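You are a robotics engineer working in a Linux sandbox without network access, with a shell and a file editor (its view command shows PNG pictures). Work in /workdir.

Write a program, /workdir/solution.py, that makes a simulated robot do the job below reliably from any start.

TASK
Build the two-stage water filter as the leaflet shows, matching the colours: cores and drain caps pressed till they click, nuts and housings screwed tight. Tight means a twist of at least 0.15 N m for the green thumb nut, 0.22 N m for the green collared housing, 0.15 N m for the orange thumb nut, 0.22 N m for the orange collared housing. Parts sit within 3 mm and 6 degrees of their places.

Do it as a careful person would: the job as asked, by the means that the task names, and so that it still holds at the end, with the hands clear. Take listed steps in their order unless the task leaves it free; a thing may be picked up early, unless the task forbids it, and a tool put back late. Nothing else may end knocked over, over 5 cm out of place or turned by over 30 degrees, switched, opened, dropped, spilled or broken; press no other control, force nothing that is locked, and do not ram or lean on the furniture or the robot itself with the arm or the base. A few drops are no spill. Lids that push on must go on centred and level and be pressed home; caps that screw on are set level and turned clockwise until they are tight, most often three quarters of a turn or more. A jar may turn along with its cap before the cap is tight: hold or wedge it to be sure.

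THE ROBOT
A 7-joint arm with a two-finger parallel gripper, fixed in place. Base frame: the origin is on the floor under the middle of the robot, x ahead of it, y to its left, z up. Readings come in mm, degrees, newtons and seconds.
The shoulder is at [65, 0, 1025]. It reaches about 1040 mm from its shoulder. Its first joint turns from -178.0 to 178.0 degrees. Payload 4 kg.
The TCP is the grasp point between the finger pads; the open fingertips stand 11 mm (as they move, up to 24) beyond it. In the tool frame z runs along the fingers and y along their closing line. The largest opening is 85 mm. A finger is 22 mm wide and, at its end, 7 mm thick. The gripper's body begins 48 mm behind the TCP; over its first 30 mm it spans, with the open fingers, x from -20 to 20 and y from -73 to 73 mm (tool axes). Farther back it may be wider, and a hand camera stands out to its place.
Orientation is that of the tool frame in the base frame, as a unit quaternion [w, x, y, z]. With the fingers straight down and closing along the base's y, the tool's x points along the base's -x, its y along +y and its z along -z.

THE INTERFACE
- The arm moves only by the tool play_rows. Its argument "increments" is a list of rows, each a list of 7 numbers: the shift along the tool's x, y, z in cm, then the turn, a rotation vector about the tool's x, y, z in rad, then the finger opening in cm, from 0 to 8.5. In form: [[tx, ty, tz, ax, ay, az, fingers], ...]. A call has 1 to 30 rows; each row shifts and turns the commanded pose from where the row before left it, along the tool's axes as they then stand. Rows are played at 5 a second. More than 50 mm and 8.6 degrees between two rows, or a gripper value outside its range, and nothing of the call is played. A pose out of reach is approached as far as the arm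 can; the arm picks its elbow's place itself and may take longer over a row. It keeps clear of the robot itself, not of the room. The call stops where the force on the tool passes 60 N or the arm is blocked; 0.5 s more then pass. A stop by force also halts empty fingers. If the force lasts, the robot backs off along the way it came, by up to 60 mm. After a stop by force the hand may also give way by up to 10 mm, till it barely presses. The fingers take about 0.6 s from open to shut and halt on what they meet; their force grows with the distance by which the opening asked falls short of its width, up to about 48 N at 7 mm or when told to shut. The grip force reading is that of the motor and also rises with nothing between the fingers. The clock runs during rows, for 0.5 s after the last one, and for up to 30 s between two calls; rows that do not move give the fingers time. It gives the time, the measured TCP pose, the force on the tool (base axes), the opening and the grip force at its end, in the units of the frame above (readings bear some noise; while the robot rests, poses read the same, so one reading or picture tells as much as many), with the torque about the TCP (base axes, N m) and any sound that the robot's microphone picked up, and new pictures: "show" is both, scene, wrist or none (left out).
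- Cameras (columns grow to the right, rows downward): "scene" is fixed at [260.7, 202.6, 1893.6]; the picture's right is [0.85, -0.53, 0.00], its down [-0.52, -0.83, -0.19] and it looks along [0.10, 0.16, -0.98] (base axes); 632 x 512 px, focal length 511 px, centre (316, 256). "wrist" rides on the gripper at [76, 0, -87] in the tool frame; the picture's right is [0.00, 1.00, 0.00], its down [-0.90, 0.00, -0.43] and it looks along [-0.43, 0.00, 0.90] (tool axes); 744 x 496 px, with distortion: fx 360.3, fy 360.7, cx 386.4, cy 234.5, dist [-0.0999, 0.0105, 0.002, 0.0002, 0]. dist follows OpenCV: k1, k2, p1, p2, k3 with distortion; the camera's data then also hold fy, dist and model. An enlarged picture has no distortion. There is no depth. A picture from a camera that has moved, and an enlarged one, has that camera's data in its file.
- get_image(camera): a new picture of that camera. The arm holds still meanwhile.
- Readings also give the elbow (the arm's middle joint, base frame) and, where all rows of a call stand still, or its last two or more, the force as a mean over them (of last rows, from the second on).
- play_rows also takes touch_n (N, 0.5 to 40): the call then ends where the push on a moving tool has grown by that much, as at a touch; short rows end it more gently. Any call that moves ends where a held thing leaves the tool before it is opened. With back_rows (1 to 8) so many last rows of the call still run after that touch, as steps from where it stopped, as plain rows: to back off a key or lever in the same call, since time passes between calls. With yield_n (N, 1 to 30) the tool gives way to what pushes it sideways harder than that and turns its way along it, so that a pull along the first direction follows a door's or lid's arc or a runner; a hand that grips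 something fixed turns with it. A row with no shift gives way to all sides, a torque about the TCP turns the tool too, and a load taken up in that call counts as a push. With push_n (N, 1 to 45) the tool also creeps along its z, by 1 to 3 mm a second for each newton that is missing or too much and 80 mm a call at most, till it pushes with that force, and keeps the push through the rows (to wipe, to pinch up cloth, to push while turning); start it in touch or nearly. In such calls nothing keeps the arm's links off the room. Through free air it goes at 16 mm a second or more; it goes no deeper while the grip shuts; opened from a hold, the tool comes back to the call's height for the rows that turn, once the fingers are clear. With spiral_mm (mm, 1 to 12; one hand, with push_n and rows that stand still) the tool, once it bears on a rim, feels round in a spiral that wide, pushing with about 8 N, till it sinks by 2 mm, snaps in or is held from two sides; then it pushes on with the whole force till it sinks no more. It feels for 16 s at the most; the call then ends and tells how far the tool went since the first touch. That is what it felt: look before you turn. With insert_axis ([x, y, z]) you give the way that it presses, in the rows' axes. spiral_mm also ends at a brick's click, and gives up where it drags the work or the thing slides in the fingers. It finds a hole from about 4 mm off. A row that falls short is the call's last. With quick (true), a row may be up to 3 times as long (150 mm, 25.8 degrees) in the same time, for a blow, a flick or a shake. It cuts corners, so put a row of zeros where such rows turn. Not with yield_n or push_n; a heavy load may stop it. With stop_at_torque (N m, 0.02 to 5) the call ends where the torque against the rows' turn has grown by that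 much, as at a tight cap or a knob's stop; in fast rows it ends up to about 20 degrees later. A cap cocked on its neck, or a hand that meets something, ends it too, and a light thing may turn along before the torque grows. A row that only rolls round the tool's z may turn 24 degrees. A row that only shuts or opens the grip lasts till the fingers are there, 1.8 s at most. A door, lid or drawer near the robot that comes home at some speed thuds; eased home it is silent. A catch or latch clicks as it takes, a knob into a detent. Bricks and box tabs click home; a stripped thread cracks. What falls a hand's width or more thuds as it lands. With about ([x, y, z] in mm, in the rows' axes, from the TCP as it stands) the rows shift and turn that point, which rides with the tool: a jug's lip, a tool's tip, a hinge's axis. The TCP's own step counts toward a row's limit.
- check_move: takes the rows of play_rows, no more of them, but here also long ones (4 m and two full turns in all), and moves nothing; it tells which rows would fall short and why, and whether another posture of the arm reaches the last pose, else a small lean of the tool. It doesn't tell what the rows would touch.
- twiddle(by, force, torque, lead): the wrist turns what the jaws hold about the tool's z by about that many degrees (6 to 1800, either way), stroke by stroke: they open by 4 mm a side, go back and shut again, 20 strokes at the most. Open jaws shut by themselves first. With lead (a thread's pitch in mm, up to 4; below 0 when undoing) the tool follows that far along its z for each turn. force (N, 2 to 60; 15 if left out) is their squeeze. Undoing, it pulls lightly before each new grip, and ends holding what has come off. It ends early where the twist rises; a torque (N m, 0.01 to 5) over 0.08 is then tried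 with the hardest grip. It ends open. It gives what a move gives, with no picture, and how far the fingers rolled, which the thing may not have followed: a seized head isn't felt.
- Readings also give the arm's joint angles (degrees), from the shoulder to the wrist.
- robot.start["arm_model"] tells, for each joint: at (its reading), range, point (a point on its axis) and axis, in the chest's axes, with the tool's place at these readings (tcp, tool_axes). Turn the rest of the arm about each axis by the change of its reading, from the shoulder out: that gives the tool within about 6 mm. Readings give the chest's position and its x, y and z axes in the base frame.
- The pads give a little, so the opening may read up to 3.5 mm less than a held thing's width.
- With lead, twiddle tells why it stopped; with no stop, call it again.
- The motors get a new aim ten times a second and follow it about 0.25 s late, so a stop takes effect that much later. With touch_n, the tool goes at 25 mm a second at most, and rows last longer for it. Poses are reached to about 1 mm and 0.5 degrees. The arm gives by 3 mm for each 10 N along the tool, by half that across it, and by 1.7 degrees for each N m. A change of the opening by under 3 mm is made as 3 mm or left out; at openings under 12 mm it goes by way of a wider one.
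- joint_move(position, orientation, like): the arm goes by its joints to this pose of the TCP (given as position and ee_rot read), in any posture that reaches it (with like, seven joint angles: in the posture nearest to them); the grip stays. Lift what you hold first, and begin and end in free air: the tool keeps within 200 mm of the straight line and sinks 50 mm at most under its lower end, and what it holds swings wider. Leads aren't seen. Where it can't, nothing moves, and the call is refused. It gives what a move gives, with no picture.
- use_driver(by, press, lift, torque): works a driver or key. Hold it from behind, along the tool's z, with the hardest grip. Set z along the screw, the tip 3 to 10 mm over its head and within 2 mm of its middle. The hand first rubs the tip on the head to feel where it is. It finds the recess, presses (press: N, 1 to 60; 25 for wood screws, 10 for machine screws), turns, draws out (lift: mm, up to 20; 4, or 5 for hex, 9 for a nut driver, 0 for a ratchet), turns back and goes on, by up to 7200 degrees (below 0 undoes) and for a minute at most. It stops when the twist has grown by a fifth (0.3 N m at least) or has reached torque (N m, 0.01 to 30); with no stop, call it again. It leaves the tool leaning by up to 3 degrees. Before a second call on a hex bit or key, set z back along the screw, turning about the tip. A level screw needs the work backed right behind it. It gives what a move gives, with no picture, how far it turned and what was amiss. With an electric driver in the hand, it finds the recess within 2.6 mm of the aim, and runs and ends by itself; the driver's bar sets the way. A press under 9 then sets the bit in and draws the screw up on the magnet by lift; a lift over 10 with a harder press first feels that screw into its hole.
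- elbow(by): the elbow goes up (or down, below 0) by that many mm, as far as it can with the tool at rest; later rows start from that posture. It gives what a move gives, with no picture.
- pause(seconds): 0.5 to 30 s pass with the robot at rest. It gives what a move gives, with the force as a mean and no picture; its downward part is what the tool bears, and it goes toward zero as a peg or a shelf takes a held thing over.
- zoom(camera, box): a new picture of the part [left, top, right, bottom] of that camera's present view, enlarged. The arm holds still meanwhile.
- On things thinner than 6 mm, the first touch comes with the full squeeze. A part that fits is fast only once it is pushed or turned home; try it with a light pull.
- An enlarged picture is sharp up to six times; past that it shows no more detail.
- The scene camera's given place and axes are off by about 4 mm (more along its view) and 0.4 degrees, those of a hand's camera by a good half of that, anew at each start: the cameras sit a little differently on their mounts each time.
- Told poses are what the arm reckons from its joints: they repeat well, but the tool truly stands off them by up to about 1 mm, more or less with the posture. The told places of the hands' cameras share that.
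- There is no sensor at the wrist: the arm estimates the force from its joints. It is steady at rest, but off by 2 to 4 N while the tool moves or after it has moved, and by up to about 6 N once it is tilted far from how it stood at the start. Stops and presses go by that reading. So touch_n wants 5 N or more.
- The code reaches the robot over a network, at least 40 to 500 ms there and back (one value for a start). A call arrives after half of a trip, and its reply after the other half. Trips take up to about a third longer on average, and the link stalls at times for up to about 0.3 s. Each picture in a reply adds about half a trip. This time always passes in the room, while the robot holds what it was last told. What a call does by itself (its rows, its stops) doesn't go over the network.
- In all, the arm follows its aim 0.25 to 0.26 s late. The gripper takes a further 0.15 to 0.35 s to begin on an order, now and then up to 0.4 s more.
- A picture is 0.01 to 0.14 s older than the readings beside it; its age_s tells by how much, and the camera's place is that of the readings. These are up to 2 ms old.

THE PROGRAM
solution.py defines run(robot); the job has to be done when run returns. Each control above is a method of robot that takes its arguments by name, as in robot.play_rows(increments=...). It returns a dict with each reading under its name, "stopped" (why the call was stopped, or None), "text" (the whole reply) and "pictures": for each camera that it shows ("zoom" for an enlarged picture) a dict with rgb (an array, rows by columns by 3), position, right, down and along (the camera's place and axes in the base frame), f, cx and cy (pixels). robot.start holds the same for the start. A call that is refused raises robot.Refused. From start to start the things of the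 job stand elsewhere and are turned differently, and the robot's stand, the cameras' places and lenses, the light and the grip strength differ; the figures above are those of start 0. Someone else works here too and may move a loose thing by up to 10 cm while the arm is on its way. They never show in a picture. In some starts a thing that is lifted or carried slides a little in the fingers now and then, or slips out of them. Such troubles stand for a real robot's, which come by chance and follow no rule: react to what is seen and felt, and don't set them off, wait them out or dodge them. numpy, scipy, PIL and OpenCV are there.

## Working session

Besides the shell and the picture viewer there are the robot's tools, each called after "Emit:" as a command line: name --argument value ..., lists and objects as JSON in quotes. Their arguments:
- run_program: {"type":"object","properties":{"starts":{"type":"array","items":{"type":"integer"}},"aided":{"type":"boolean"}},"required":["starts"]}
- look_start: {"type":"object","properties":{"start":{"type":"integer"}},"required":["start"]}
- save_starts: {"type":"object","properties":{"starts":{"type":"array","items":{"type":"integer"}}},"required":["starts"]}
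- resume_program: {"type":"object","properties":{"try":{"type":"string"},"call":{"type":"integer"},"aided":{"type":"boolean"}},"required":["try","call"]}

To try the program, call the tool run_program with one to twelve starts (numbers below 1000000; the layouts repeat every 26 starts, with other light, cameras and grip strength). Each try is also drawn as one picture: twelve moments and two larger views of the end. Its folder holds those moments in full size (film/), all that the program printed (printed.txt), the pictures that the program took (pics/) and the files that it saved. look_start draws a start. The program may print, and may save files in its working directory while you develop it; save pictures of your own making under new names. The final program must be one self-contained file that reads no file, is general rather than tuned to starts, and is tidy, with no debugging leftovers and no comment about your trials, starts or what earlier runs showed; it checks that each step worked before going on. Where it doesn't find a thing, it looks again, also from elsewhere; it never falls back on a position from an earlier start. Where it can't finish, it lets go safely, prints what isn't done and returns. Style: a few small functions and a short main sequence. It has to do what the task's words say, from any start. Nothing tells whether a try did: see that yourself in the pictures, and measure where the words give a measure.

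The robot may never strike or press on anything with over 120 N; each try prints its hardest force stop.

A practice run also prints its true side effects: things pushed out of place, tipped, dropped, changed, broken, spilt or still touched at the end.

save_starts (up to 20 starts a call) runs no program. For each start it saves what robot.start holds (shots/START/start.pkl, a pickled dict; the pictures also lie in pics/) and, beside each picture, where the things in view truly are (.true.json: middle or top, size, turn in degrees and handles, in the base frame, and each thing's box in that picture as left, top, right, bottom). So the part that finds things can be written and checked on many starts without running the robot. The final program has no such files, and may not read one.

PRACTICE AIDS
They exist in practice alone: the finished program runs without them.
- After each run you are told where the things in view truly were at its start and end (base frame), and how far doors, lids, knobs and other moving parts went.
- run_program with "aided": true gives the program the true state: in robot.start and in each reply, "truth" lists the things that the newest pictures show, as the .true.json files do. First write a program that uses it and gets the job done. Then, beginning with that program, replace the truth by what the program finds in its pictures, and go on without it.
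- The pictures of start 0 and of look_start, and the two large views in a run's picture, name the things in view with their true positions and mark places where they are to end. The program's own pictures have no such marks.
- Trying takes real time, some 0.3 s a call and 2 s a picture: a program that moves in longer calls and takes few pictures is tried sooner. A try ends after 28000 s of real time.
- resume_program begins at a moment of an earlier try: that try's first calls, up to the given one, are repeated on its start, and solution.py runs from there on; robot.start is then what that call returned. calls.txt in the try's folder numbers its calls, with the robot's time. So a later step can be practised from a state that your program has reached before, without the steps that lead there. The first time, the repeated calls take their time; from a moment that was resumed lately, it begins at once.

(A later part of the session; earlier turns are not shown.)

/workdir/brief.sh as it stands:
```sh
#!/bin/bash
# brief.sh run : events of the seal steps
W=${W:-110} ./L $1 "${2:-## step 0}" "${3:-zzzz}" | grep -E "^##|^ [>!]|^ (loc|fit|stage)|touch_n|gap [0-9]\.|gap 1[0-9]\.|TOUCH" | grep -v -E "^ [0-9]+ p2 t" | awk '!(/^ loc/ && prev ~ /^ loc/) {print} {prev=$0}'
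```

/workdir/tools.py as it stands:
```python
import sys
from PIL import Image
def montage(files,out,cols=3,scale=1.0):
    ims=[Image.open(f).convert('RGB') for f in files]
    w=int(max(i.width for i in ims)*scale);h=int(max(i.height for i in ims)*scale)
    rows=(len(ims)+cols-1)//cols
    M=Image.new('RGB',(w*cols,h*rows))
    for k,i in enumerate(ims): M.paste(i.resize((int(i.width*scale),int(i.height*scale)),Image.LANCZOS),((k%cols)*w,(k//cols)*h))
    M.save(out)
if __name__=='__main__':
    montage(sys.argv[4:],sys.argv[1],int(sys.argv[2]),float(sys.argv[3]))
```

Emit:
run_program --starts '[87,108,109,110,111,112,113,114,115,116,130,131]'

```text
start 87: the program ran to its end; ended at 1612 s after 569 calls; force stops 0; side effects: none; picture: runs/052_start87/film.png
truly, at the start (base frame, mm): housing seal middle [511.0, 253.0, 760.0], turned -45.0 degrees; white felt pad middle [397.0, 568.0, 745.0], turned -70.0 degrees; black carbon disc middle [423.0, 737.0, 745.0], turned 28.0 degrees; white felt pad middle [487.0, 545.0, 745.0], turned 165.0 degrees; black carbon disc middle [161.0, 755.0, 745.0], turned -54.0 degrees; white felt pad middle [215.0, 424.0, 745.0], turned 61.0 degrees; housing seal middle [576.0, 188.0, 760.0], turned -45.0 degrees; yellow strainer disc middle [250.0, 478.0, 744.0], turned -139.0 degrees; blue softener ring middle [182.0, 548.0, 746.0], turned -154.0 degrees; blue softener ring middle [298.0, 353.0, 746.0], turned -144.0 degrees; blue softener ring middle [587.0, 425.0, 746.0], turned -135.0 degrees; yellow strainer disc middle [39.0, 682.0, 744.0], turned 162.0 degrees; green core tube middle [422.0, 183.0, 752.0], turned -41.0 degrees; green thumb nut middle [256.0, 720.0, 745.0], turned -21.0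 degrees; green collared housing middle [672.0, 352.0, 768.0], turned -148.0 degrees; red drain cap middle [526.0, 151.0, 747.0], turned -37.0 degrees
truly, at the end (base frame, mm): housing seal middle [376.0, 452.0, 786.0], turned -46.0 degrees; white felt pad middle [376.0, 451.0, 848.0], turned -68.0 degrees; black carbon disc middle [376.0, 452.0, 838.0], turned 27.0 degrees; white felt pad middle [376.0, 451.0, 808.0], turned 162.0 degrees; black carbon disc middle [377.0, 452.0, 818.0], turned -56.0 degrees; white felt pad middle [376.0, 451.0, 828.0], turned 54.0 degrees; housing seal middle [451.0, 377.0, 786.0], turned -57.0 degrees; yellow strainer disc middle [451.0, 377.0, 807.0], turned -141.0 degrees; blue softener ring middle [451.0, 377.0, 817.0], turned -162.0 degrees; blue softener ring middle [450.0, 376.0, 828.0], turned -143.0 degrees; blue softener ring middle [451.0, 377.0, 839.0], turned -140.0 degrees; yellow strainer disc middle [452.0, 376.0, 849.0], turned 161.0 degrees; green core tube middle [376.0, 451.0, 827.0], turned -154.0 degrees; green thumb nut middle [376.0, 451.0, 858.0], turned -118.0 degrees; green collared housing middle [376.0, 451.0, 837.0], turned 132.0 degrees; red drain cap middle [451.0, 376.0, 884.0], turned -35.0 degrees
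The filter is built.

start 108: the program ran to its end; ended at 2007 s after 658 calls; force stops 0; side effects: none; picture: runs/052_start108/film.png
truly, at the start (base frame, mm): housing seal middle [405.0, 245.0, 760.0], turned -54.0 degrees; white felt pad middle [138.0, 676.0, 745.0], turned 114.0 degrees; black carbon disc middle [244.0, 550.0, 745.0], turned 38.0 degrees; white felt pad middle [88.0, 403.0, 745.0], turned 75.0 degrees; black carbon disc middle [73.0, 735.0, 745.0], turned -174.0 degrees; white felt pad middle [-71.0, 640.0, 745.0], turned -62.0 degrees; housing seal middle [459.0, 170.0, 760.0], turned -54.0 degrees; yellow strainer disc middle [341.0, 573.0, 744.0], turned -154.0 degrees; blue softener ring middle [274.0, 282.0, 746.0], turned -153.0 degrees; blue softener ring middle [56.0, 650.0, 746.0], turned 79.0 degrees; blue softener ring middle [170.0, 608.0, 746.0], turned -49.0 degrees; yellow strainer disc middle [33.0, 528.0, 744.0], turned -10.0 degrees; green core tube middle [556.0, 97.0, 752.0], turned -87.0 degrees; green thumb nut middle [132.0, 449.0, 745.0], turned 142.0 degrees; green collared housing middle [646.0, 367.0, 768.0], turned 17.0 degrees; red drain cap middle [463.0, 499.0, 747.0], turned -55.0 degrees
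truly, at the end (base frame, mm): housing seal middle [305.0, 452.0, 786.0], turned -48.0 degrees; white felt pad middle [306.0, 452.0, 808.0], turned 115.0 degrees; black carbon disc middle [306.0, 452.0, 818.0], turned 43.0 degrees; white felt pad middle [306.0, 452.0, 828.0], turned 77.0 degrees; black carbon disc middle [306.0, 452.0, 838.0], turned -172.0 degrees; white felt pad middle [306.0, 452.0, 848.0], turned -59.0 degrees; housing seal middle [381.0, 377.0, 786.0], turned -48.0 degrees; yellow strainer disc middle [381.0, 376.0, 849.0], turned -167.0 degrees; blue softener ring middle [380.0, 376.0, 839.0], turned -164.0 degrees; blue softener ring middle [380.0, 376.0, 828.0], turned 75.0 degrees; blue softener ring middle [380.0, 375.0, 817.0], turned -52.0 degrees; yellow strainer disc middle [380.0, 376.0, 807.0], turned -13.0 degrees; green core tube middle [305.0, 451.0, 827.0], turned -171.0 degrees; green thumb nut middle [305.0, 451.0, 858.0], turned 16.0 degrees; green collared housing middle [305.0, 451.0, 837.0], turned -168.0 degrees; red drain cap middle [380.0, 376.0, 884.0], turned -50.0 degrees
Trouble with the white disc of the green stage: the fingers missed the white disc.
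Trouble with the white disc of the green stage: the white disc slipped from the fingers.
The filter is built.

start 109: the program ran to its end; ended at 1955 s after 620 calls; force stops 0; side effects: none; picture: runs/052_start109/film.png
truly, at the start (base frame, mm): housing seal middle [457.0, 93.0, 760.0], turned -92.0 degrees; white felt pad middle [364.0, 484.0, 745.0], turned -54.0 degrees; black carbon disc middle [622.0, 635.0, 745.0], turned -25.0 degrees; white felt pad middle [599.0, 559.0, 745.0], turned -35.0 degrees; black carbon disc middle [425.0, 580.0, 745.0], turned -83.0 degrees; white felt pad middle [602.0, 251.0, 745.0], turned 176.0 degrees; housing seal middle [454.0, 1.0, 760.0], turned -92.0 degrees; yellow strainer disc middle [498.0, 595.0, 744.0], turned 88.0 degrees; blue softener ring middle [637.0, 370.0, 746.0], turned -172.0 degrees; blue softener ring middle [332.0, 377.0, 746.0], turned 5.0 degrees; blue softener ring middle [443.0, 503.0, 746.0], turned -87.0 degrees; yellow strainer disc middle [526.0, 446.0, 744.0], turned -7.0 degrees; green core tube middle [673.0, 17.0, 752.0], turned 93.0 degrees; green thumb nut middle [337.0, 85.0, 745.0], turned 163.0 degrees; green collared housing middle [390.0, -120.0, 768.0], turned -118.0 degrees; red drain cap middle [603.0, 470.0, 747.0], turned 78.0 degrees
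truly, at the end (base frame, mm): housing seal middle [486.0, 197.0, 786.0], turned -97.0 degrees; white felt pad middle [485.0, 304.0, 808.0], turned -55.0 degrees; black carbon disc middle [485.0, 304.0, 838.0], turned -13.0 degrees; white felt pad middle [485.0, 304.0, 848.0], turned -34.0 degrees; black carbon disc middle [485.0, 304.0, 818.0], turned -83.0 degrees; white felt pad middle [485.0, 304.0, 828.0], turned 176.0 degrees; housing seal middle [485.0, 304.0, 786.0], turned -91.0 degrees; yellow strainer disc middle [485.0, 197.0, 849.0], turned 84.0 degrees; blue softener ring middle [485.0, 197.0, 839.0], turned -175.0 degrees; blue softener ring middle [485.0, 198.0, 817.0], turned 6.0 degrees; blue softener ring middle [485.0, 197.0, 828.0], turned -88.0 degrees; green core tube middle [485.0, 303.0, 827.0], turned 138.0 degrees; green thumb nut middle [485.0, 303.0, 858.0], turned 61.0 degrees; green collared housing middle [485.0, 303.0, 837.0], turned 99.0 degrees; red drain cap middle [485.0, 303.0, 884.0], turned 55.0 degrees; orange core tube middle [485.0, 197.0, 827.0], turned -64.0 degrees
Trouble with the orange core of the orange stage: the orange core slipped from the fingers.
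The filter is built.

start 110: the program ran to its end; ended at 592 s after 271 calls; force stops 0; side effects: none; picture: runs/052_start110/film.png
truly, at the start (base frame, mm): housing seal middle [535.0, 228.0, 760.0], turned -46.0 degrees; white felt pad middle [374.0, 555.0, 745.0], turned -147.0 degrees; black carbon disc middle [85.0, 716.0, 745.0], turned -40.0 degrees; white felt pad middle [379.0, 281.0, 745.0], turned -114.0 degrees; black carbon disc middle [181.0, 776.0, 745.0], turned 179.0 degrees; white felt pad middle [348.0, 665.0, 745.0], turned 102.0 degrees; housing seal middle [599.0, 162.0, 760.0], turned -46.0 degrees; yellow strainer disc middle [96.0, 561.0, 744.0], turned -8.0 degrees; blue softener ring middle [449.0, 592.0, 746.0], turned -59.0 degrees; blue softener ring middle [305.0, 365.0, 746.0], turned -43.0 degrees; blue softener ring middle [289.0, 603.0, 746.0], turned -20.0 degrees; yellow strainer disc middle [218.0, 395.0, 744.0], turned -29.0 degrees; green core tube middle [507.0, 502.0, 752.0], turned -46.0 degrees; green thumb nut middle [569.0, 371.0, 745.0], turned -117.0 degrees; green collared housing middle [747.0, 354.0, 768.0], turned 121.0 degrees; red drain cap middle [255.0, 347.0, 747.0], turned 161.0 degrees
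truly, at the end (base frame, mm): housing seal middle [502.0, 491.0, 750.0], turned -130.0 degrees; white felt pad middle [374.0, 555.0, 745.0], turned -147.0 degrees; black carbon disc middle [85.0, 716.0, 745.0], turned -40.0 degrees; white felt pad middle [379.0, 281.0, 745.0], turned -114.0 degrees; black carbon disc middle [181.0, 776.0, 745.0], turned 179.0 degrees; white felt pad middle [348.0, 665.0, 745.0], turned 102.0 degrees; housing seal middle [377.0, 451.0, 786.0], turned -42.0 degrees; yellow strainer disc middle [96.0, 561.0, 744.0], turned -8.0 degrees; blue softener ring middle [449.0, 592.0, 746.0], turned -59.0 degrees; blue softener ring middle [305.0, 365.0, 746.0], turned -43.0 degrees; blue softener ring middle [289.0, 603.0, 746.0], turned -20.0 degrees; yellow strainer disc middle [218.0, 395.0, 744.0], turned -29.0 degrees; green core tube middle [510.0, 496.0, 752.0], turned -60.0 degrees; green thumb nut middle [569.0, 371.0, 745.0], turned -117.0 degrees; green collared housing middle [747.0, 354.0, 768.0], turned 121.0 degrees; red drain cap middle [255.0, 347.0, 747.0], turned 161.0 degrees
Trouble with the black seal of the green stage: the arm stopped in row 14: the held thing left the tool.
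Trouble with the black seal of the green stage: the fingers missed the seal's wall.
Trouble with the black seal of the orange stage: the black seal slipped from the fingers.
Trouble with the black seal of the orange stage: the fingers missed the seal's wall.
Trouble with the black seal of the orange stage: the fingers missed the seal's wall.
Trouble with the black seal of the orange stage: the fingers missed the seal's wall.
Trouble with the black seal of the orange stage: the fingers missed the seal's wall.
Trouble with the black seal of the orange stage: the fingers missed the seal's wall.
Trouble with the black seal of the orange stage: the fingers missed the seal's wall.
Trouble with the black seal of the orange stage: the fingers missed the seal's wall.
Stopped: the black seal of the orange stage could not be fitted. Not done:
  the black seal of the orange stage
  the green core of the green stage
  the orange core of the orange stage
  the white disc of the green stage
  the yellow disc of the orange stage
  the black disc of the green stage
  the blue disc of the orange stage
  the white disc of the green stage
  the blue disc of the orange stage
  the black disc of the green stage
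  the blue disc of the orange stage
  the white disc of the green stage
  the yellow disc of the orange stage
  the green nut of the green stage
  the orange nut of the orange stage
  the green housing of the green stage
  the orange housing of the orange stage
  the red cap of the green stage
  the red cap of the orange stage

start 111: the program ran to its end; ended at 1731 s after 571 calls; force stops 0; side effects: none; picture: runs/052_start111/film.png
truly, at the start (base frame, mm): housing seal middle [471.0, 253.0, 760.0], turned -41.0 degrees; white felt pad middle [16.0, 734.0, 745.0], turned 47.0 degrees; black carbon disc middle [48.0, 613.0, 745.0], turned -4.0 degrees; white felt pad middle [119.0, 583.0, 745.0], turned -11.0 degrees; black carbon disc middle [204.0, 801.0, 745.0], turned -98.0 degrees; white felt pad middle [277.0, 509.0, 745.0], turned 101.0 degrees; housing seal middle [540.0, 193.0, 760.0], turned -41.0 degrees; yellow strainer disc middle [240.0, 587.0, 744.0], turned 147.0 degrees; blue softener ring middle [361.0, 235.0, 746.0], turned -117.0 degrees; blue softener ring middle [187.0, 336.0, 746.0], turned -120.0 degrees; blue softener ring middle [344.0, 742.0, 746.0], turned 5.0 degrees; yellow strainer disc middle [173.0, 646.0, 744.0], turned 159.0 degrees; green core tube middle [742.0, 252.0, 753.0], turned 42.0 degrees; green thumb nut middle [256.0, 295.0, 745.0], turned 179.0 degrees; green collared housing middle [638.0, 141.0, 768.0], turned 141.0 degrees; red drain cap middle [151.0, 524.0, 747.0], turned -15.0 degrees
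truly, at the end (base frame, mm): housing seal middle [341.0, 416.0, 786.0], turned -43.0 degrees; white felt pad middle [341.0, 416.0, 848.0], turned 49.0 degrees; black carbon disc middle [341.0, 417.0, 818.0], turned -4.0 degrees; white felt pad middle [341.0, 416.0, 808.0], turned -13.0 degrees; black carbon disc middle [341.0, 416.0, 838.0], turned -98.0 degrees; white felt pad middle [341.0, 416.0, 828.0], turned 100.0 degrees; yellow strainer disc middle [417.0, 341.0, 849.0], turned 147.0 degrees; blue softener ring middle [416.0, 341.0, 828.0], turned -117.0 degrees; blue softener ring middle [415.0, 341.0, 817.0], turned -119.0 degrees; blue softener ring middle [416.0, 342.0, 839.0], turned 6.0 degrees; yellow strainer disc middle [415.0, 342.0, 807.0], turned 158.0 degrees; green core tube middle [341.0, 416.0, 827.0], turned 43.0 degrees; green thumb nut middle [341.0, 416.0, 858.0], turned 34.0 degrees; green collared housing middle [341.0, 416.0, 837.0], turned -15.0 degrees; red drain cap middle [341.0, 416.0, 884.0], turned -15.0 degrees; orange core tube middle [416.0, 341.0, 827.0], turned -98.0 degrees
The filter is built.

start 112: the program ran to its end; ended at 1841 s after 598 calls; force stops 0; side effects: none; picture: runs/052_start112/film.png
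truly, at the start (base frame, mm): housing seal middle [506.0, 331.0, 760.0], turned -44.0 degrees; white felt pad middle [295.0, 769.0, 745.0], turned 134.0 degrees; black carbon disc middle [409.0, 351.0, 745.0], turned -178.0 degrees; white felt pad middle [126.0, 657.0, 745.0], turned 162.0 degrees; black carbon disc middle [208.0, 552.0, 745.0], turned 168.0 degrees; white felt pad middle [325.0, 657.0, 745.0], turned -30.0 degrees; housing seal middle [571.0, 266.0, 760.0], turned -44.0 degrees; yellow strainer disc middle [291.0, 585.0, 744.0], turned 96.0 degrees; blue softener ring middle [428.0, 616.0, 746.0], turned -78.0 degrees; blue softener ring middle [358.0, 709.0, 746.0], turned 37.0 degrees; blue softener ring middle [194.0, 719.0, 746.0], turned 1.0 degrees; yellow strainer disc middle [45.0, 629.0, 744.0], turned 97.0 degrees; green core tube middle [640.0, 453.0, 752.0], turned 108.0 degrees; green thumb nut middle [170.0, 596.0, 745.0], turned -50.0 degrees; green collared housing middle [607.0, 123.0, 768.0], turned 109.0 degrees; red drain cap middle [233.0, 497.0, 747.0], turned -109.0 degrees
truly, at the end (base frame, mm): housing seal middle [376.0, 522.0, 786.0], turned -45.0 degrees; white felt pad middle [377.0, 521.0, 848.0], turned 135.0 degrees; black carbon disc middle [376.0, 523.0, 838.0], turned -178.0 degrees; white felt pad middle [377.0, 521.0, 808.0], turned 157.0 degrees; black carbon disc middle [376.0, 523.0, 818.0], turned 167.0 degrees; white felt pad middle [377.0, 522.0, 828.0], turned -35.0 degrees; housing seal middle [451.0, 447.0, 786.0], turned -43.0 degrees; yellow strainer disc middle [452.0, 447.0, 849.0], turned 94.0 degrees; blue softener ring middle [452.0, 447.0, 828.0], turned -79.0 degrees; blue softener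 ring middle [452.0, 447.0, 839.0], turned 36.0 degrees; blue softener ring middle [451.0, 447.0, 817.0], turned 1.0 degrees; yellow strainer disc middle [451.0, 447.0, 807.0], turned 97.0 degrees; green core tube middle [376.0, 522.0, 827.0], turned -103.0 degrees; green thumb nut middle [376.0, 522.0, 858.0], turned -167.0 degrees; green collared housing middle [376.0, 522.0, 837.0], turned -162.0 degrees; red drain cap middle [376.0, 522.0, 884.0], turned -108.0 degrees
The filter is built.

start 113: the program ran to its end; ended at 1701 s after 578 calls; force stops 0; side effects: none; picture: runs/052_start113/film.png
truly, at the start (base frame, mm): housing seal middle [511.0, 253.0, 760.0], turned -45.0 degrees; white felt pad middle [397.0, 568.0, 745.0], turned -70.0 degrees; black carbon disc middle [423.0, 737.0, 745.0], turned 28.0 degrees; white felt pad middle [487.0, 545.0, 745.0], turned 165.0 degrees; black carbon disc middle [161.0, 755.0, 745.0], turned -54.0 degrees; white felt pad middle [215.0, 424.0, 745.0], turned 61.0 degrees; housing seal middle [576.0, 188.0, 760.0], turned -45.0 degrees; yellow strainer disc middle [250.0, 478.0, 744.0], turned -139.0 degrees; blue softener ring middle [182.0, 548.0, 746.0], turned -154.0 degrees; blue softener ring middle [298.0, 353.0, 746.0], turned -144.0 degrees; blue softener ring middle [587.0, 425.0, 746.0], turned -135.0 degrees; yellow strainer disc middle [39.0, 682.0, 744.0], turned 162.0 degrees; green core tube middle [422.0, 183.0, 752.0], turned -41.0 degrees; green thumb nut middle [256.0, 720.0, 745.0], turned -21.0 degrees; green collared housing middle [672.0, 352.0, 768.0], turned -148.0 degrees; red drain cap middle [526.0, 151.0, 747.0], turned -37.0 degrees
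truly, at the end (base frame, mm): housing seal middle [377.0, 452.0, 786.0], turned -41.0 degrees; white felt pad middle [377.0, 452.0, 828.0], turned -68.0 degrees; black carbon disc middle [376.0, 452.0, 838.0], turned 26.0 degrees; white felt pad middle [377.0, 451.0, 808.0], turned 165.0 degrees; black carbon disc middle [376.0, 452.0, 818.0], turned -54.0 degrees; white felt pad middle [376.0, 451.0, 848.0], turned 69.0 degrees; housing seal middle [452.0, 376.0, 786.0], turned -46.0 degrees; blue softener ring middle [451.0, 377.0, 839.0], turned -148.0 degrees; blue softener ring middle [451.0, 377.0, 828.0], turned -141.0 degrees; blue softener ring middle [451.0, 377.0, 817.0], turned -137.0 degrees; yellow strainer disc middle [450.0, 376.0, 849.0], turned 162.0 degrees; green thumb nut middle [376.0, 451.0, 858.0], turned -113.0 degrees; green collared housing middle [376.0, 451.0, 837.0], turned 132.0 degrees; red drain cap middle [451.0, 376.0, 884.0], turned -36.0 degrees; orange core tube middle [451.0, 376.0, 827.0], turned -4.0 degrees; orange thumb nut middle [451.0, 376.0, 858.0], turned 32.0 degrees
Trouble with the black disc of the green stage: the fingers missed the black disc.
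The filter is built.

start 114: the program ran to its end; ended at 1785 s after 611 calls; force stops 0; side effects: none; picture: runs/052_start114/film.png
truly, at the start (base frame, mm): housing seal middle [481.0, 20.0, 760.0], turned -96.0 degrees; white felt pad middle [684.0, 220.0, 745.0], turned -128.0 degrees; black carbon disc middle [624.0, 456.0, 745.0], turned 108.0 degrees; white felt pad middle [470.0, 507.0, 745.0], turned -144.0 degrees; black carbon disc middle [580.0, 566.0, 745.0], turned 12.0 degrees; white felt pad middle [394.0, 48.0, 745.0], turned 60.0 degrees; housing seal middle [472.0, -71.0, 760.0], turned -96.0 degrees; yellow strainer disc middle [388.0, 538.0, 744.0], turned 174.0 degrees; blue softener ring middle [443.0, 574.0, 746.0], turned -3.0 degrees; blue softener ring middle [715.0, 490.0, 746.0], turned 4.0 degrees; blue softener ring middle [683.0, 350.0, 746.0], turned 133.0 degrees; yellow strainer disc middle [556.0, 361.0, 744.0], turned -158.0 degrees; green core tube middle [662.0, 67.0, 752.0], turned -151.0 degrees; green thumb nut middle [670.0, 149.0, 745.0], turned 17.0 degrees; green collared housing middle [372.0, -140.0, 768.0], turned 96.0 degrees; red drain cap middle [438.0, 182.0, 747.0], turned -74.0 degrees
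truly, at the end (base frame, mm): housing seal middle [536.0, 148.0, 786.0], turned -97.0 degrees; white felt pad middle [535.0, 253.0, 828.0], turned -128.0 degrees; black carbon disc middle [535.0, 254.0, 818.0], turned 107.0 degrees; white felt pad middle [535.0, 253.0, 808.0], turned -139.0 degrees; black carbon disc middle [535.0, 253.0, 838.0], turned -4.0 degrees; white felt pad middle [535.0, 252.0, 848.0], turned 50.0 degrees; housing seal middle [534.0, 253.0, 786.0], turned 49.0 degrees; blue softener ring middle [535.0, 147.0, 817.0], turned -3.0 degrees; blue softener ring middle [535.0, 147.0, 839.0], turned 5.0 degrees; blue softener ring middle [535.0, 147.0, 828.0], turned 132.0 degrees; yellow strainer disc middle [535.0, 147.0, 849.0], turned -168.0 degrees; green core tube middle [535.0, 253.0, 827.0], turned 172.0 degrees; green thumb nut middle [535.0, 253.0, 858.0], turned -104.0 degrees; green collared housing middle [535.0, 253.0, 837.0], turned 81.0 degrees; red drain cap middle [535.0, 147.0, 884.0], turned -79.0 degrees; orange thumb nut middle [535.0, 147.0, 858.0], turned 93.0 degrees
Trouble with the black disc of the green stage: the arm stopped in row 8: the held thing left the tool.
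Trouble with the white disc of the green stage: the fingers missed the white disc.
The filter is built.

start 115: the program ran to its end; ended at 1616 s after 578 calls; force stops 0; side effects: none; picture: runs/052_start115/film.png
truly, at the start (base frame, mm): housing seal middle [420.0, 311.0, 760.0], turned -47.0 degrees; white felt pad middle [248.0, 425.0, 745.0], turned 97.0 degrees; black carbon disc middle [330.0, 635.0, 745.0], turned -63.0 degrees; white felt pad middle [202.0, 787.0, 745.0], turned 89.0 degrees; black carbon disc middle [119.0, 520.0, 745.0], turned -23.0 degrees; white felt pad middle [39.0, 701.0, 745.0], turned -105.0 degrees; housing seal middle [483.0, 243.0, 760.0], turned -47.0 degrees; yellow strainer disc middle [224.0, 677.0, 744.0], turned -141.0 degrees; blue softener ring middle [158.0, 452.0, 746.0], turned -57.0 degrees; blue softener ring middle [-47.0, 715.0, 746.0], turned 54.0 degrees; blue softener ring middle [490.0, 522.0, 746.0], turned -15.0 degrees; yellow strainer disc middle [70.0, 581.0, 744.0], turned 64.0 degrees; green core tube middle [555.0, 427.0, 752.0], turned -87.0 degrees; green thumb nut middle [413.0, 529.0, 745.0], turned -143.0 degrees; green collared housing middle [611.0, 77.0, 768.0], turned 41.0 degrees; red drain cap middle [181.0, 596.0, 747.0], turned 152.0 degrees
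truly, at the end (base frame, mm): housing seal middle [305.0, 523.0, 786.0], turned -49.0 degrees; white felt pad middle [305.0, 523.0, 828.0], turned 97.0 degrees; black carbon disc middle [305.0, 522.0, 838.0], turned -63.0 degrees; white felt pad middle [305.0, 522.0, 848.0], turned 89.0 degrees; black carbon disc middle [305.0, 522.0, 818.0], turned -25.0 degrees; white felt pad middle [306.0, 522.0, 808.0], turned -103.0 degrees; housing seal middle [381.0, 448.0, 786.0], turned -53.0 degrees; yellow strainer disc middle [380.0, 446.0, 849.0], turned -137.0 degrees; blue softener ring middle [380.0, 447.0, 817.0], turned -57.0 degrees; blue softener ring middle [381.0, 447.0, 839.0], turned 56.0 degrees; blue softener ring middle [380.0, 447.0, 828.0], turned -15.0 degrees; yellow strainer disc middle [381.0, 446.0, 807.0], turned 64.0 degrees; green core tube middle [305.0, 522.0, 827.0], turned -147.0 degrees; green thumb nut middle [305.0, 522.0, 858.0], turned 94.0 degrees; green collared housing middle [305.0, 522.0, 837.0], turned -163.0 degrees; red drain cap middle [380.0, 447.0, 884.0], turned 155.0 degrees
The filter is built.

start 116: the program ran to its end; ended at 4224 s after 652 calls; force stops 0; side effects: none; picture: runs/052_start116/film.png
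truly, at the start (base frame, mm): housing seal middle [687.0, 259.0, 760.0], turned -69.0 degrees; white felt pad middle [408.0, 663.0, 745.0], turned 66.0 degrees; black carbon disc middle [184.0, 636.0, 745.0], turned -84.0 degrees; white felt pad middle [456.0, 574.0, 745.0], turned -26.0 degrees; black carbon disc middle [115.0, 601.0, 745.0], turned -25.0 degrees; white felt pad middle [309.0, 308.0, 745.0], turned -90.0 degrees; housing seal middle [720.0, 173.0, 760.0], turned -69.0 degrees; yellow strainer disc middle [508.0, 512.0, 744.0], turned -22.0 degrees; blue softener ring middle [291.0, 470.0, 746.0], turned 126.0 degrees; blue softener ring middle [223.0, 522.0, 746.0], turned -96.0 degrees; blue softener ring middle [192.0, 409.0, 746.0], turned -78.0 degrees; yellow strainer disc middle [377.0, 483.0, 744.0], turned 26.0 degrees; green core tube middle [577.0, 453.0, 752.0], turned 168.0 degrees; green thumb nut middle [393.0, 265.0, 745.0], turned 99.0 degrees; green collared housing middle [747.0, -28.0, 768.0], turned -173.0 degrees; red drain cap middle [568.0, 105.0, 747.0], turned -85.0 degrees
truly, at the end (base frame, mm): housing seal middle [522.0, 305.0, 786.0], turned 36.0 degrees; white felt pad middle [447.0, 380.0, 848.0], turned 65.0 degrees; black carbon disc middle [447.0, 380.0, 818.0], turned -84.0 degrees; white felt pad middle [448.0, 380.0, 828.0], turned -30.0 degrees; black carbon disc middle [447.0, 380.0, 838.0], turned -29.0 degrees; white felt pad middle [446.0, 381.0, 808.0], turned -92.0 degrees; housing seal middle [447.0, 381.0, 786.0], turned -65.0 degrees; yellow strainer disc middle [521.0, 306.0, 807.0], turned -29.0 degrees; blue softener ring middle [521.0, 306.0, 817.0], turned 115.0 degrees; blue softener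 ring middle [521.0, 306.0, 839.0], turned -136.0 degrees; blue softener ring middle [521.0, 306.0, 828.0], turned -97.0 degrees; yellow strainer disc middle [521.0, 306.0, 849.0], turned 37.0 degrees; green core tube middle [447.0, 380.0, 827.0], turned 136.0 degrees; green thumb nut middle [447.0, 380.0, 858.0], turned 11.0 degrees; green collared housing middle [747.0, -28.0, 768.0], turned -173.0 degrees; red drain cap middle [568.0, 105.0, 747.0], turned -85.0 degrees
Trouble with the orange nut of the orange stage: the arm stopped in row 5: the held thing left the tool.
Trouble with the orange nut of the orange stage: the orange nut does not screw down tight.
Trouble with the orange nut of the orange stage: the orange nut does not screw down tight.
Trouble with the orange nut of the orange stage: the orange nut does not screw down tight.
Trouble with the orange nut of the orange stage: the orange nut does not screw down tight.
Trouble with the orange nut of the orange stage: the orange nut does not screw down tight.
Trouble with the orange nut of the orange stage: the orange nut does not screw down tight.
Trouble with the orange nut of the orange stage: the orange nut does not screw down tight.
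Stopped: the orange nut of the orange stage could not be fitted. Not done:
  the orange nut of the orange stage
  the green housing of the green stage
  the orange housing of the orange stage
  the red cap of the green stage
  the red cap of the orange stage

start 130: the program ran to its end; ended at 1713 s after 618 calls; force stops 0; side effects: none; picture: runs/052_start130/film.png
truly, at the start (base frame, mm): housing seal middle [605.0, 243.0, 760.0], turned -39.0 degrees; white felt pad middle [243.0, 544.0, 745.0], turned 120.0 degrees; black carbon disc middle [223.0, 736.0, 745.0], turned -144.0 degrees; white felt pad middle [219.0, 644.0, 745.0], turned 17.0 degrees; black carbon disc middle [186.0, 502.0, 745.0], turned 137.0 degrees; white felt pad middle [255.0, 398.0, 745.0], turned -39.0 degrees; housing seal middle [677.0, 185.0, 760.0], turned -39.0 degrees; yellow strainer disc middle [70.0, 609.0, 744.0], turned -139.0 degrees; blue softener ring middle [88.0, 697.0, 746.0], turned 117.0 degrees; blue softener ring middle [319.0, 726.0, 746.0], turned -118.0 degrees; blue softener ring middle [390.0, 567.0, 746.0], turned -130.0 degrees; yellow strainer disc middle [427.0, 620.0, 744.0], turned -119.0 degrees; green core tube middle [338.0, 336.0, 752.0], turned 160.0 degrees; green thumb nut middle [471.0, 536.0, 745.0], turned -48.0 degrees; green collared housing middle [787.0, 122.0, 768.0], turned -3.0 degrees; red drain cap middle [768.0, 353.0, 747.0], turned -109.0 degrees
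truly, at the end (base frame, mm): housing seal middle [447.0, 451.0, 786.0], turned -47.0 degrees; white felt pad middle [448.0, 451.0, 828.0], turned 121.0 degrees; black carbon disc middle [447.0, 452.0, 838.0], turned -143.0 degrees; white felt pad middle [447.0, 451.0, 848.0], turned 16.0 degrees; black carbon disc middle [448.0, 451.0, 818.0], turned 148.0 degrees; white felt pad middle [448.0, 451.0, 808.0], turned -35.0 degrees; housing seal middle [523.0, 376.0, 786.0], turned -37.0 degrees; blue softener ring middle [522.0, 377.0, 828.0], turned 74.0 degrees; blue softener ring middle [521.0, 376.0, 839.0], turned 137.0 degrees; blue softener ring middle [522.0, 376.0, 817.0], turned -144.0 degrees; yellow strainer disc middle [521.0, 377.0, 849.0], turned 99.0 degrees; green core tube middle [447.0, 451.0, 827.0], turned -79.0 degrees; green thumb nut middle [447.0, 451.0, 858.0], turned -129.0 degrees; green collared housing middle [447.0, 451.0, 837.0], turned -168.0 degrees; red drain cap middle [522.0, 376.0, 884.0], turned -109.0 degrees; orange thumb nut middle [522.0, 376.0, 858.0], turned -154.0 degrees
Trouble with the white disc of the green stage: the fingers missed the white disc.
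The filter is built.

start 131: the program ran to its end; ended at 1742 s after 580 calls; force stops 0; side effects: none; picture: runs/052_start131/film.png
truly, at the start (base frame, mm): housing seal middle [557.0, 153.0, 760.0], turned -47.0 degrees; white felt pad middle [492.0, 379.0, 745.0], turned 146.0 degrees; black carbon disc middle [360.0, 511.0, 745.0], turned -56.0 degrees; white felt pad middle [337.0, 439.0, 745.0], turned -99.0 degrees; black carbon disc middle [282.0, 605.0, 745.0], turned 69.0 degrees; white felt pad middle [203.0, 535.0, 745.0], turned 177.0 degrees; housing seal middle [619.0, 85.0, 760.0], turned -47.0 degrees; yellow strainer disc middle [80.0, 581.0, 744.0], turned -27.0 degrees; blue softener ring middle [353.0, 164.0, 746.0], turned 92.0 degrees; blue softener ring middle [257.0, 472.0, 746.0], turned -128.0 degrees; blue softener ring middle [253.0, 366.0, 746.0], turned 3.0 degrees; yellow strainer disc middle [384.0, 245.0, 744.0], turned -1.0 degrees; green core tube middle [728.0, 227.0, 752.0], turned -44.0 degrees; green thumb nut middle [430.0, 457.0, 745.0], turned 0.0 degrees; green collared housing middle [465.0, 47.0, 768.0], turned -141.0 degrees; red drain cap middle [424.0, 186.0, 747.0], turned -37.0 degrees
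truly, at the end (base frame, mm): housing seal middle [487.0, 271.0, 786.0], turned -48.0 degrees; white felt pad middle [412.0, 345.0, 808.0], turned 149.0 degrees; black carbon disc middle [412.0, 345.0, 818.0], turned -58.0 degrees; white felt pad middle [411.0, 345.0, 828.0], turned -103.0 degrees; black carbon disc middle [412.0, 345.0, 838.0], turned 76.0 degrees; white felt pad middle [412.0, 345.0, 848.0], turned 177.0 degrees; housing seal middle [412.0, 345.0, 786.0], turned -47.0 degrees; yellow strainer disc middle [486.0, 270.0, 849.0], turned -31.0 degrees; blue softener ring middle [487.0, 270.0, 817.0], turned 92.0 degrees; blue softener ring middle [486.0, 270.0, 839.0], turned -129.0 degrees; blue softener ring middle [486.0, 271.0, 828.0], turned 4.0 degrees; green core tube middle [412.0, 345.0, 827.0], turned -41.0 degrees; green thumb nut middle [412.0, 345.0, 858.0], turned -101.0 degrees; green collared housing middle [412.0, 345.0, 837.0], turned 117.0 degrees; red drain cap middle [486.0, 270.0, 884.0], turned -37.0 degrees; orange thumb nut middle [486.0, 270.0, 858.0], turned -104.0 degrees
The filter is built.
```

```bash
cd /workdir; W=130 ./brief.sh 052_start110 | head -90
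```

```text
## step 0 the black seal of the green stage
 > approach black seal
 fit 17 black seal [534.9 227.7 758.1] tilt 0.0 moved [ 0.1 -0.1 0.2] 0.0deg share 1.00
 > tip_seal
 33 p10 {'touch_n': 8} t 78.0 [534.0, 227.8, 775.3] gap 69.2 0.0 
 loc 18 black seal [537. 225.4 758.3] tilt 4.1 of 13 share 1.00
 > pinch_seal
 43 p8 {'touch_n': 6} t 94.8 [519.8, 243.3, 785.0] gap 20.0 0.0 row 8: TOUCH 
 45 p6 {'touch_n': 20} t 98.0 [519.3, 243.0, 809.9] gap 7.6 44.5 
 > drop_seal
 46 p15 t 101.2 [358.5, 469.1, 883.7] gap 3.9 0.0 row 14: the held thing left the tool 
 ! drop_seal the arm row 14: the held thing left the tool
 > free_hand
 49 p4 t 105.0 [358.6, 468.5, 953.9] gap 14.0 0.1 
 50 p5 t 106.6 [358.5, 468.1, 1030.0] gap 14.0 0.2 
 51 join 0 t 107.9 [358.5, 467.8, 1029.5] gap 14.0 0.2 
 > take_stock
 loc 19 black seal [377.7 450.4 791. ] tilt 13.1 of 1 share 0.48
 stage None
 > approach black seal
 > search black seal
 fit 22 black seal [491. 490.8 757.8] tilt 0.0 moved [ 0.8 2.1 -0.1] 0.0deg share 0.49
 > locate_stray
 loc 23 black seal [492.9 490.5 750.4] tilt 20.6 of 208 share 0.94
 > pinch_seal
 63 p8 {'touch_n': 6} t 158.2 [518.0, 484.8, 794.4] gap 20.5 0.2 row 5: TOUCH 
 ! pinch_seal the fingers missed the seal's wall
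 > free_hand
 67 p4 t 163.4 [517.5, 484.7, 865.3] gap 15.2 0.1 
 68 p8 t 165.6 [517.9, 484.6, 1029.0] gap 14.7 0.1 
 69 join 0 t 167.7 [472.2, 436.2, 1029.0] gap 14.7 0.0 
 > take_stock
 loc 24 black seal [377.7 450.5 791.2] tilt 13.1 of 1 share 0.48
 stage None
 > approach black seal
 fit 27 black seal [601.3 160.8 758. ] tilt 0.0 moved [0. 0.1 0.1] 0.0deg share 1.00
 > tip_seal
 76 p10 {'touch_n': 8} t 182.3 [601.0, 161.6, 775.2] gap 69.2 0.0 
 loc 28 black seal [595.1 164. 758.2] tilt 0.8 of 13 share 1.00
 > approach black seal
 fit 29 black seal [594.8 164.1 757.9] tilt 0.0 moved [ 0.2 -0.1 0. ] 0.0deg share 1.00
 > tip_seal
 87 p10 {'touch_n': 8} t 201.3 [595.2, 164.2, 775.4] gap 69.2 0.1 
 loc 30 black seal [597.7 156.1 757.8] tilt 12.5 of 13 share 1.00
 > pinch_seal
 93 p8 t 212.0 [593.1, 180.5, 817.9] gap 19.6 0.1 
 98 p8 {'touch_n': 6} t 218.2 [593.3, 179.9, 784.9] gap 19.6 0.1 
 100 p6 {'touch_n': 20} t 221.6 [593.0, 179.9, 809.9] gap 7.6 39.6 
 > drop_seal
 101 p17 t 225.6 [372.4, 475.7, 878.8] gap 7.6 39.7 
 loc 31 black seal [378. 451.7 857.6] tilt 3.0 of 6 share 1.00
 103 p4 t 227.6 [370.9, 473.9, 829.0] gap 7.6 38.5 
 107 p6 {'touch_n': 6} t 232.3 [371.1, 473.7, 824.8] gap 7.6 39.2 row 6: TOUCH 
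 110 p4 t 236.1 [371.4, 473.7, 825.8] gap 16.1 0.2 
 111 p4 t 237.5 [371.3, 473.1, 896.0] gap 16.1 0.0 
 loc 32 black seal [377.7 451.3 786.4] tilt 4.8 of 1 share 0.79
 stage [ 0. -0.5 9.7] tilt 10.2 1.00
 loc 35 black seal [377.2 451.2 794. ] tilt 10.6 of 1 share 1.00
 stage [ 0.2 -0.3 10.2] tilt 10.6 1.00
 121 p3 {'touch_n': 7} t 253.7 [376.9, 451.5, 825.2] gap 36.3 0.0 
 130 p6 {'touch_n': 7} t 268.0 [377.2, 452.0, 823.0] gap 49.7 0.1 row 4: TOUCH 
 loc 36 black seal [377.8 451.4 783.6] tilt 2.0 of 1 share 0.99
 stage [ 0.8 -0.1 -0.2] tilt 2.0 0.99
## step 1 the black seal of the orange stage
 > approach black seal
 fit 37 black seal [494.6 491. 750. ] tilt 20.6 moved [ 1.7 0.5 -0.4] 0.0deg share 0.91
 > pinch_seal
 139 p18 t 290.0 [517.3, 494.8, 814.4] gap 19.6 0.0 
 142 p8 {'touch_n': 6} t 294.2 [518.3, 495.0, 784.4] gap 19.6 0.6 
 144 p6 {'touch_n': 20} t 301.0 [518.2, 495.4, 792.1] gap 3.7 0.0 row 3: the held thing left the tool 
 146 p3 {'touch_n': 20} t 303.2 [517.8, 494.8, 804.7] gap 3.7 0.0 
 ! pinch_seal the black seal slipped from the fingers
 > free_hand
 149 p4 t 307.0 [517.9, 494.8, 875.2] gap 13.6 0.0 
 150 p8 t 309.0 [517.4, 494.2, 1013.1] gap 13.6 0.0 
 151 join 0 t 314.7 [467.4, 440.3, 1013.5] gap 13.6 0.0 
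 > take_stock
 loc 38 black seal [450.9 376.8 791.4] tilt 13.2 of 1 share 0.46
 stage None
 > approach black seal
 > search black seal
 fit 41 black seal [493.5 490.8 757.9] tilt 0.0 moved [1.4 2.6 0. ] 0.0deg share 0.56
 > locate_stray
 loc 42 black seal [495.2 490.3 750.3] tilt 19.3 of 208 share 0.91
 > pinch_seal
 160 p12 t 357.8 [518.4, 494.6, 812.0] gap 19.6 0.1 
 165 p8 {'touch_n': 6} t 364.0 [518.9, 495.4, 783.8] gap 20.0 0.6 
 ! pinch_seal the fingers missed the seal's wall
 > free_hand
 169 p4 t 370.8 [520.2, 495.1, 855.0] gap 14.0 0.1 
```

```bash
cd /workdir && W=170 ./L 052_start116 "## step 15" | head -75
```

```text
## step 15 the orange nut of the orange stage
 > approach orange nut
 400 p13 t 1014.0 [308.0, 597.9, 839.2] gap 84.8 0.0 
 fit 127 orange nut [308.8 597.8 740.2] tilt 0.0 moved [-0. -0.1 0. ] 0.0deg share 1.00
 < approach merit 5.8 ylr [40. 0. -0.] held [ 0. 0. 25.] cpu 1.4
 > take
 403 p3 t 1017.8 [307.6, 596.8, 810.1] gap 41.2 0.0 
 404 p2 t 1018.9 [308.5, 597.6, 810.1] gap 41.2 0.0 
 405 p10 {'touch_n': 8} t 1021.7 [308.6, 597.9, 765.2] gap 41.2 0.0 
 406 p2 t 1023.2 [308.6, 597.9, 765.2] gap 29.2 50.6 
 407 p6 {'touch_n': 20} t 1025.2 [308.4, 597.9, 790.3] gap 29.2 50.8 
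 < take merit 5.8 ylr [39.9 -0.4 0.4] held [ 0.2 0.4 25. ] cpu 0.0
 > deliver
 408 p18 t 1027.1 [323.6, 586.5, 900.3] gap 0.0 27.6 row 5: the held thing left the tool thud
 ! deliver the arm row 5: the held thing left the tool
 > free_hand
 409 p2 t 1028.2 [323.6, 586.5, 900.3] gap 0.0 27.5 
 410 p2 t 1029.6 [323.7, 586.5, 900.3] gap 10.0 0.0 
 411 p4 t 1031.2 [323.4, 586.3, 970.2] gap 10.0 0.0 
 412 p4 t 1032.7 [323.4, 586.1, 1030.2] gap 10.0 0.1 
 413 join 0 t 1037.2 [306.4, 547.0, 1030.1] gap 10.0 0.2 
 > take_stock
 414 p16 t 1042.3 [521.3, 303.6, 917.0] gap 85.2 0.1 
 loc 128 orange nut [523.6 309. 854. ] tilt 9.5 of 1 share 0.62
 loc 129 orange nut [523.5 308.6 853.8] tilt 10.0 of 3 share 0.61
 loc 130 orange nut [522.6 309.9 857.6] tilt 11.6 of 9 share 0.69
 stage None
 > approach orange nut
 > search orange nut
 416 p19 t 1048.3 [424.6, 294.4, 1090.2] gap 85.2 0.1 
 418 p19 t 1054.9 [304.9, 598.8, 839.1] gap 85.2 0.1 
 fit 131 orange nut [305.5 597.3 740.1] tilt 0.0 moved [ 0. -0. -0.] 0.0deg share 1.00
 < approach merit 5.9 ylr [60. 0. -0.] held [-0. -0. 25.] cpu 3.0
 > take
 421 p3 t 1058.8 [305.3, 597.4, 810.2] gap 41.2 0.1 
 422 p10 {'touch_n': 8} t 1061.5 [305.0, 597.1, 764.7] gap 41.2 0.1 
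 423 p2 t 1063.1 [305.9, 597.9, 765.1] gap 29.2 50.6 
 424 p6 {'touch_n': 20} t 1065.0 [305.3, 597.9, 790.6] gap 29.2 50.5 
 < take merit 5.9 ylr [59.7 -0. 0.2] held [-0.7 0. 25. ] cpu 0.0
 > deliver
 425 p18 t 1069.4 [521.7, 304.5, 911.3] gap 29.2 50.6 
 > in_hand
 fit 132 orange nut [522.2 303.4 886.3] tilt 0.3 moved [ 0.9 -0.4 -0. ] 0.4deg share 1.00
 fit 133 orange nut [522. 303.1 885.9] tilt 0.3 moved [ 0.7 -0.7 -0.5] 0.2deg share 1.00
 fit 134 orange nut [521.9 302.9 885.6] tilt 0.4 moved [ 0.6 -0.9 -0.7] 0.3deg share 1.00
 < in_hand merit 5.9 ylr [59.7 -0.2 0.1] held [-0.7 1. 25. ] cpu 0.2
 427 p2 t 1071.1 [521.1, 305.5, 896.4] gap 29.2 50.7 
 428 p2 t 1072.2 [523.0, 305.5, 895.2] gap 29.2 50.7 
 429 p2 t 1073.4 [523.0, 305.5, 895.5] gap 29.2 50.8 
 430 p2 t 1074.5 [521.5, 305.9, 896.2] gap 29.2 51.0 
 431 p3 {'touch_n': 7} t 1075.9 [522.1, 305.7, 882.4] gap 29.2 50.8 
 432 p2 t 1077.3 [522.1, 305.6, 882.3] gap 41.2 0.0 
 433 p4 t 1078.8 [521.6, 305.5, 952.7] gap 41.2 0.0 
 434 p6 t 1081.6 [523.4, 304.6, 928.0] gap 85.2 0.1 
 loc 135 orange nut [522.5 304.4 853. ] tilt 0.9 of 1 share 1.00
 stage [-0.4 -0. 0.8] tilt 0.9 1.00
 436 p12 t 1085.8 [523.2, 304.1, 924.2] gap 41.5 0.1 
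 437 p3 t 1087.2 [523.5, 304.2, 899.0] gap 41.5 0.0 
 438 p2 t 1088.3 [522.7, 305.0, 899.8] gap 41.5 0.1 
 439 p2 t 1089.5 [522.7, 305.0, 899.9] gap 41.5 0.1 
 440 p2 t 1090.7 [523.5, 304.2, 900.0] gap 41.5 0.1 
 441 p5 {'touch_n': 7} t 1092.4 [521.8, 304.1, 879.6] gap 41.5 0.0 
 442 twid 0 {'by': 720, 'torque': 0.45, 'lead': 1.25} t 1142.7 [521.8, 305.3, 879.9] gap 44.5 0.0 
 | fingers rolled: 720.0 | strokes: 5
 443 p2 t 1143.8 [522.8, 304.5, 880.4] gap 44.5 0.0 
 444 twid 0 {'by': 720, 'torque': 0.45, 'lead': 1.25} t 1203.2 [521.5, 304.7, 881.4] gap 44.0 0.0 
 | fingers rolled: 720.0 | strokes: 5
 445 p2 t 1204.4 [523.0, 304.5, 879.5] gap 44.0 0.0 
 446 twid 0 {'by': 720, 'torque': 0.45, 'lead': 1.25} t 1262.9 [521.5, 305.7, 881.5] gap 43.5 0.2 
 | fingers rolled: 720.0 | strokes: 5
 447 p2 t 1264.1 [522.8, 304.8, 879.1] gap 43.5 0.0 
 448 twid 0 {'by': 720, 'torque': 0.45, 'lead': 1.25} t 1322.9 [521.4, 304.2, 881.4] gap 42.5 0.1 
 | fingers rolled: 720.0 | strokes: 5
 449 p2 t 1324.1 [522.8, 304.1, 879.2] gap 42.5 0.1 
 450 twid 0 {'by': 720, 'torque': 0.45, 'lead': 1.25} t 1383.2 [522.1, 305.6, 883.6] gap 43.5 0.1 
```

```bash
cd /workdir && python3 tools.py /tmp/m.png 3 0.8 runs/052_start116/fit_127.jpg runs/052_start116/fit_131.jpg runs/052_start116/fit_135.jpg runs/052_start110/fit_023.jpg runs/052_start110/fit_037.jpg runs/052_start110/fit_042.jpg; for r in runs/052_start1{08,09,11,12,13,16}; do for s in 14 15; do W=110 ./L $(basename $r) "## step $s" "## step $((s+1))" | grep -A9 "< in_hand" | grep -E "touch_n|stage" | tr '\n' ' '; echo; done; done
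```

```text
 452 p3 {'touch_n': 7} t 978.8 [305.4, 451.9, 886.9] gap 30.0 44.0 row 3: TOUCH  
 489 p3 {'touch_n': 7} t 1248.6 [381.1, 377.4, 890.7] gap 29.3 43.7 row 3: TOUCH  
 436 p3 {'touch_n': 7} t 972.3 [486.3, 303.4, 889.6] gap 29.6 42.1 row 3: TOUCH  
 471 p3 {'touch_n': 7} t 1250.8 [487.2, 197.1, 890.4] gap 28.3 41.9 row 3: TOUCH  
 389 p3 {'touch_n': 7} t 762.0 [340.7, 415.2, 889.4] gap 29.7 40.6 row 3: TOUCH  
 428 p3 {'touch_n': 7} t 1041.6 [416.4, 340.7, 890.9] gap 30.0 40.3 row 3: TOUCH  
 413 p3 {'touch_n': 7} t 863.0 [377.0, 522.1, 891.0] gap 28.9 36.5 row 3: TOUCH  
 451 p3 {'touch_n': 7} t 1142.4 [452.0, 449.1, 890.8] gap 28.6 36.6 row 3: TOUCH  
 389 p3 {'touch_n': 7} t 763.4 [376.5, 451.1, 890.2] gap 30.0 43.1 row 3: TOUCH  
 425 p3 {'touch_n': 7} t 1023.5 [452.2, 376.7, 889.7] gap 29.6 43.6 row 3: TOUCH  
 377 p3 {'touch_n': 7} t 768.1 [447.5, 380.5, 890.5] gap 29.5 51.2 row 3: TOUCH   stage [-0.8 -0.4 7.5] tilt 1.0 1.00 
 431 p3 {'touch_n': 7} t 1075.9 [522.1, 305.7, 882.4] gap 29.2 50.8  
```

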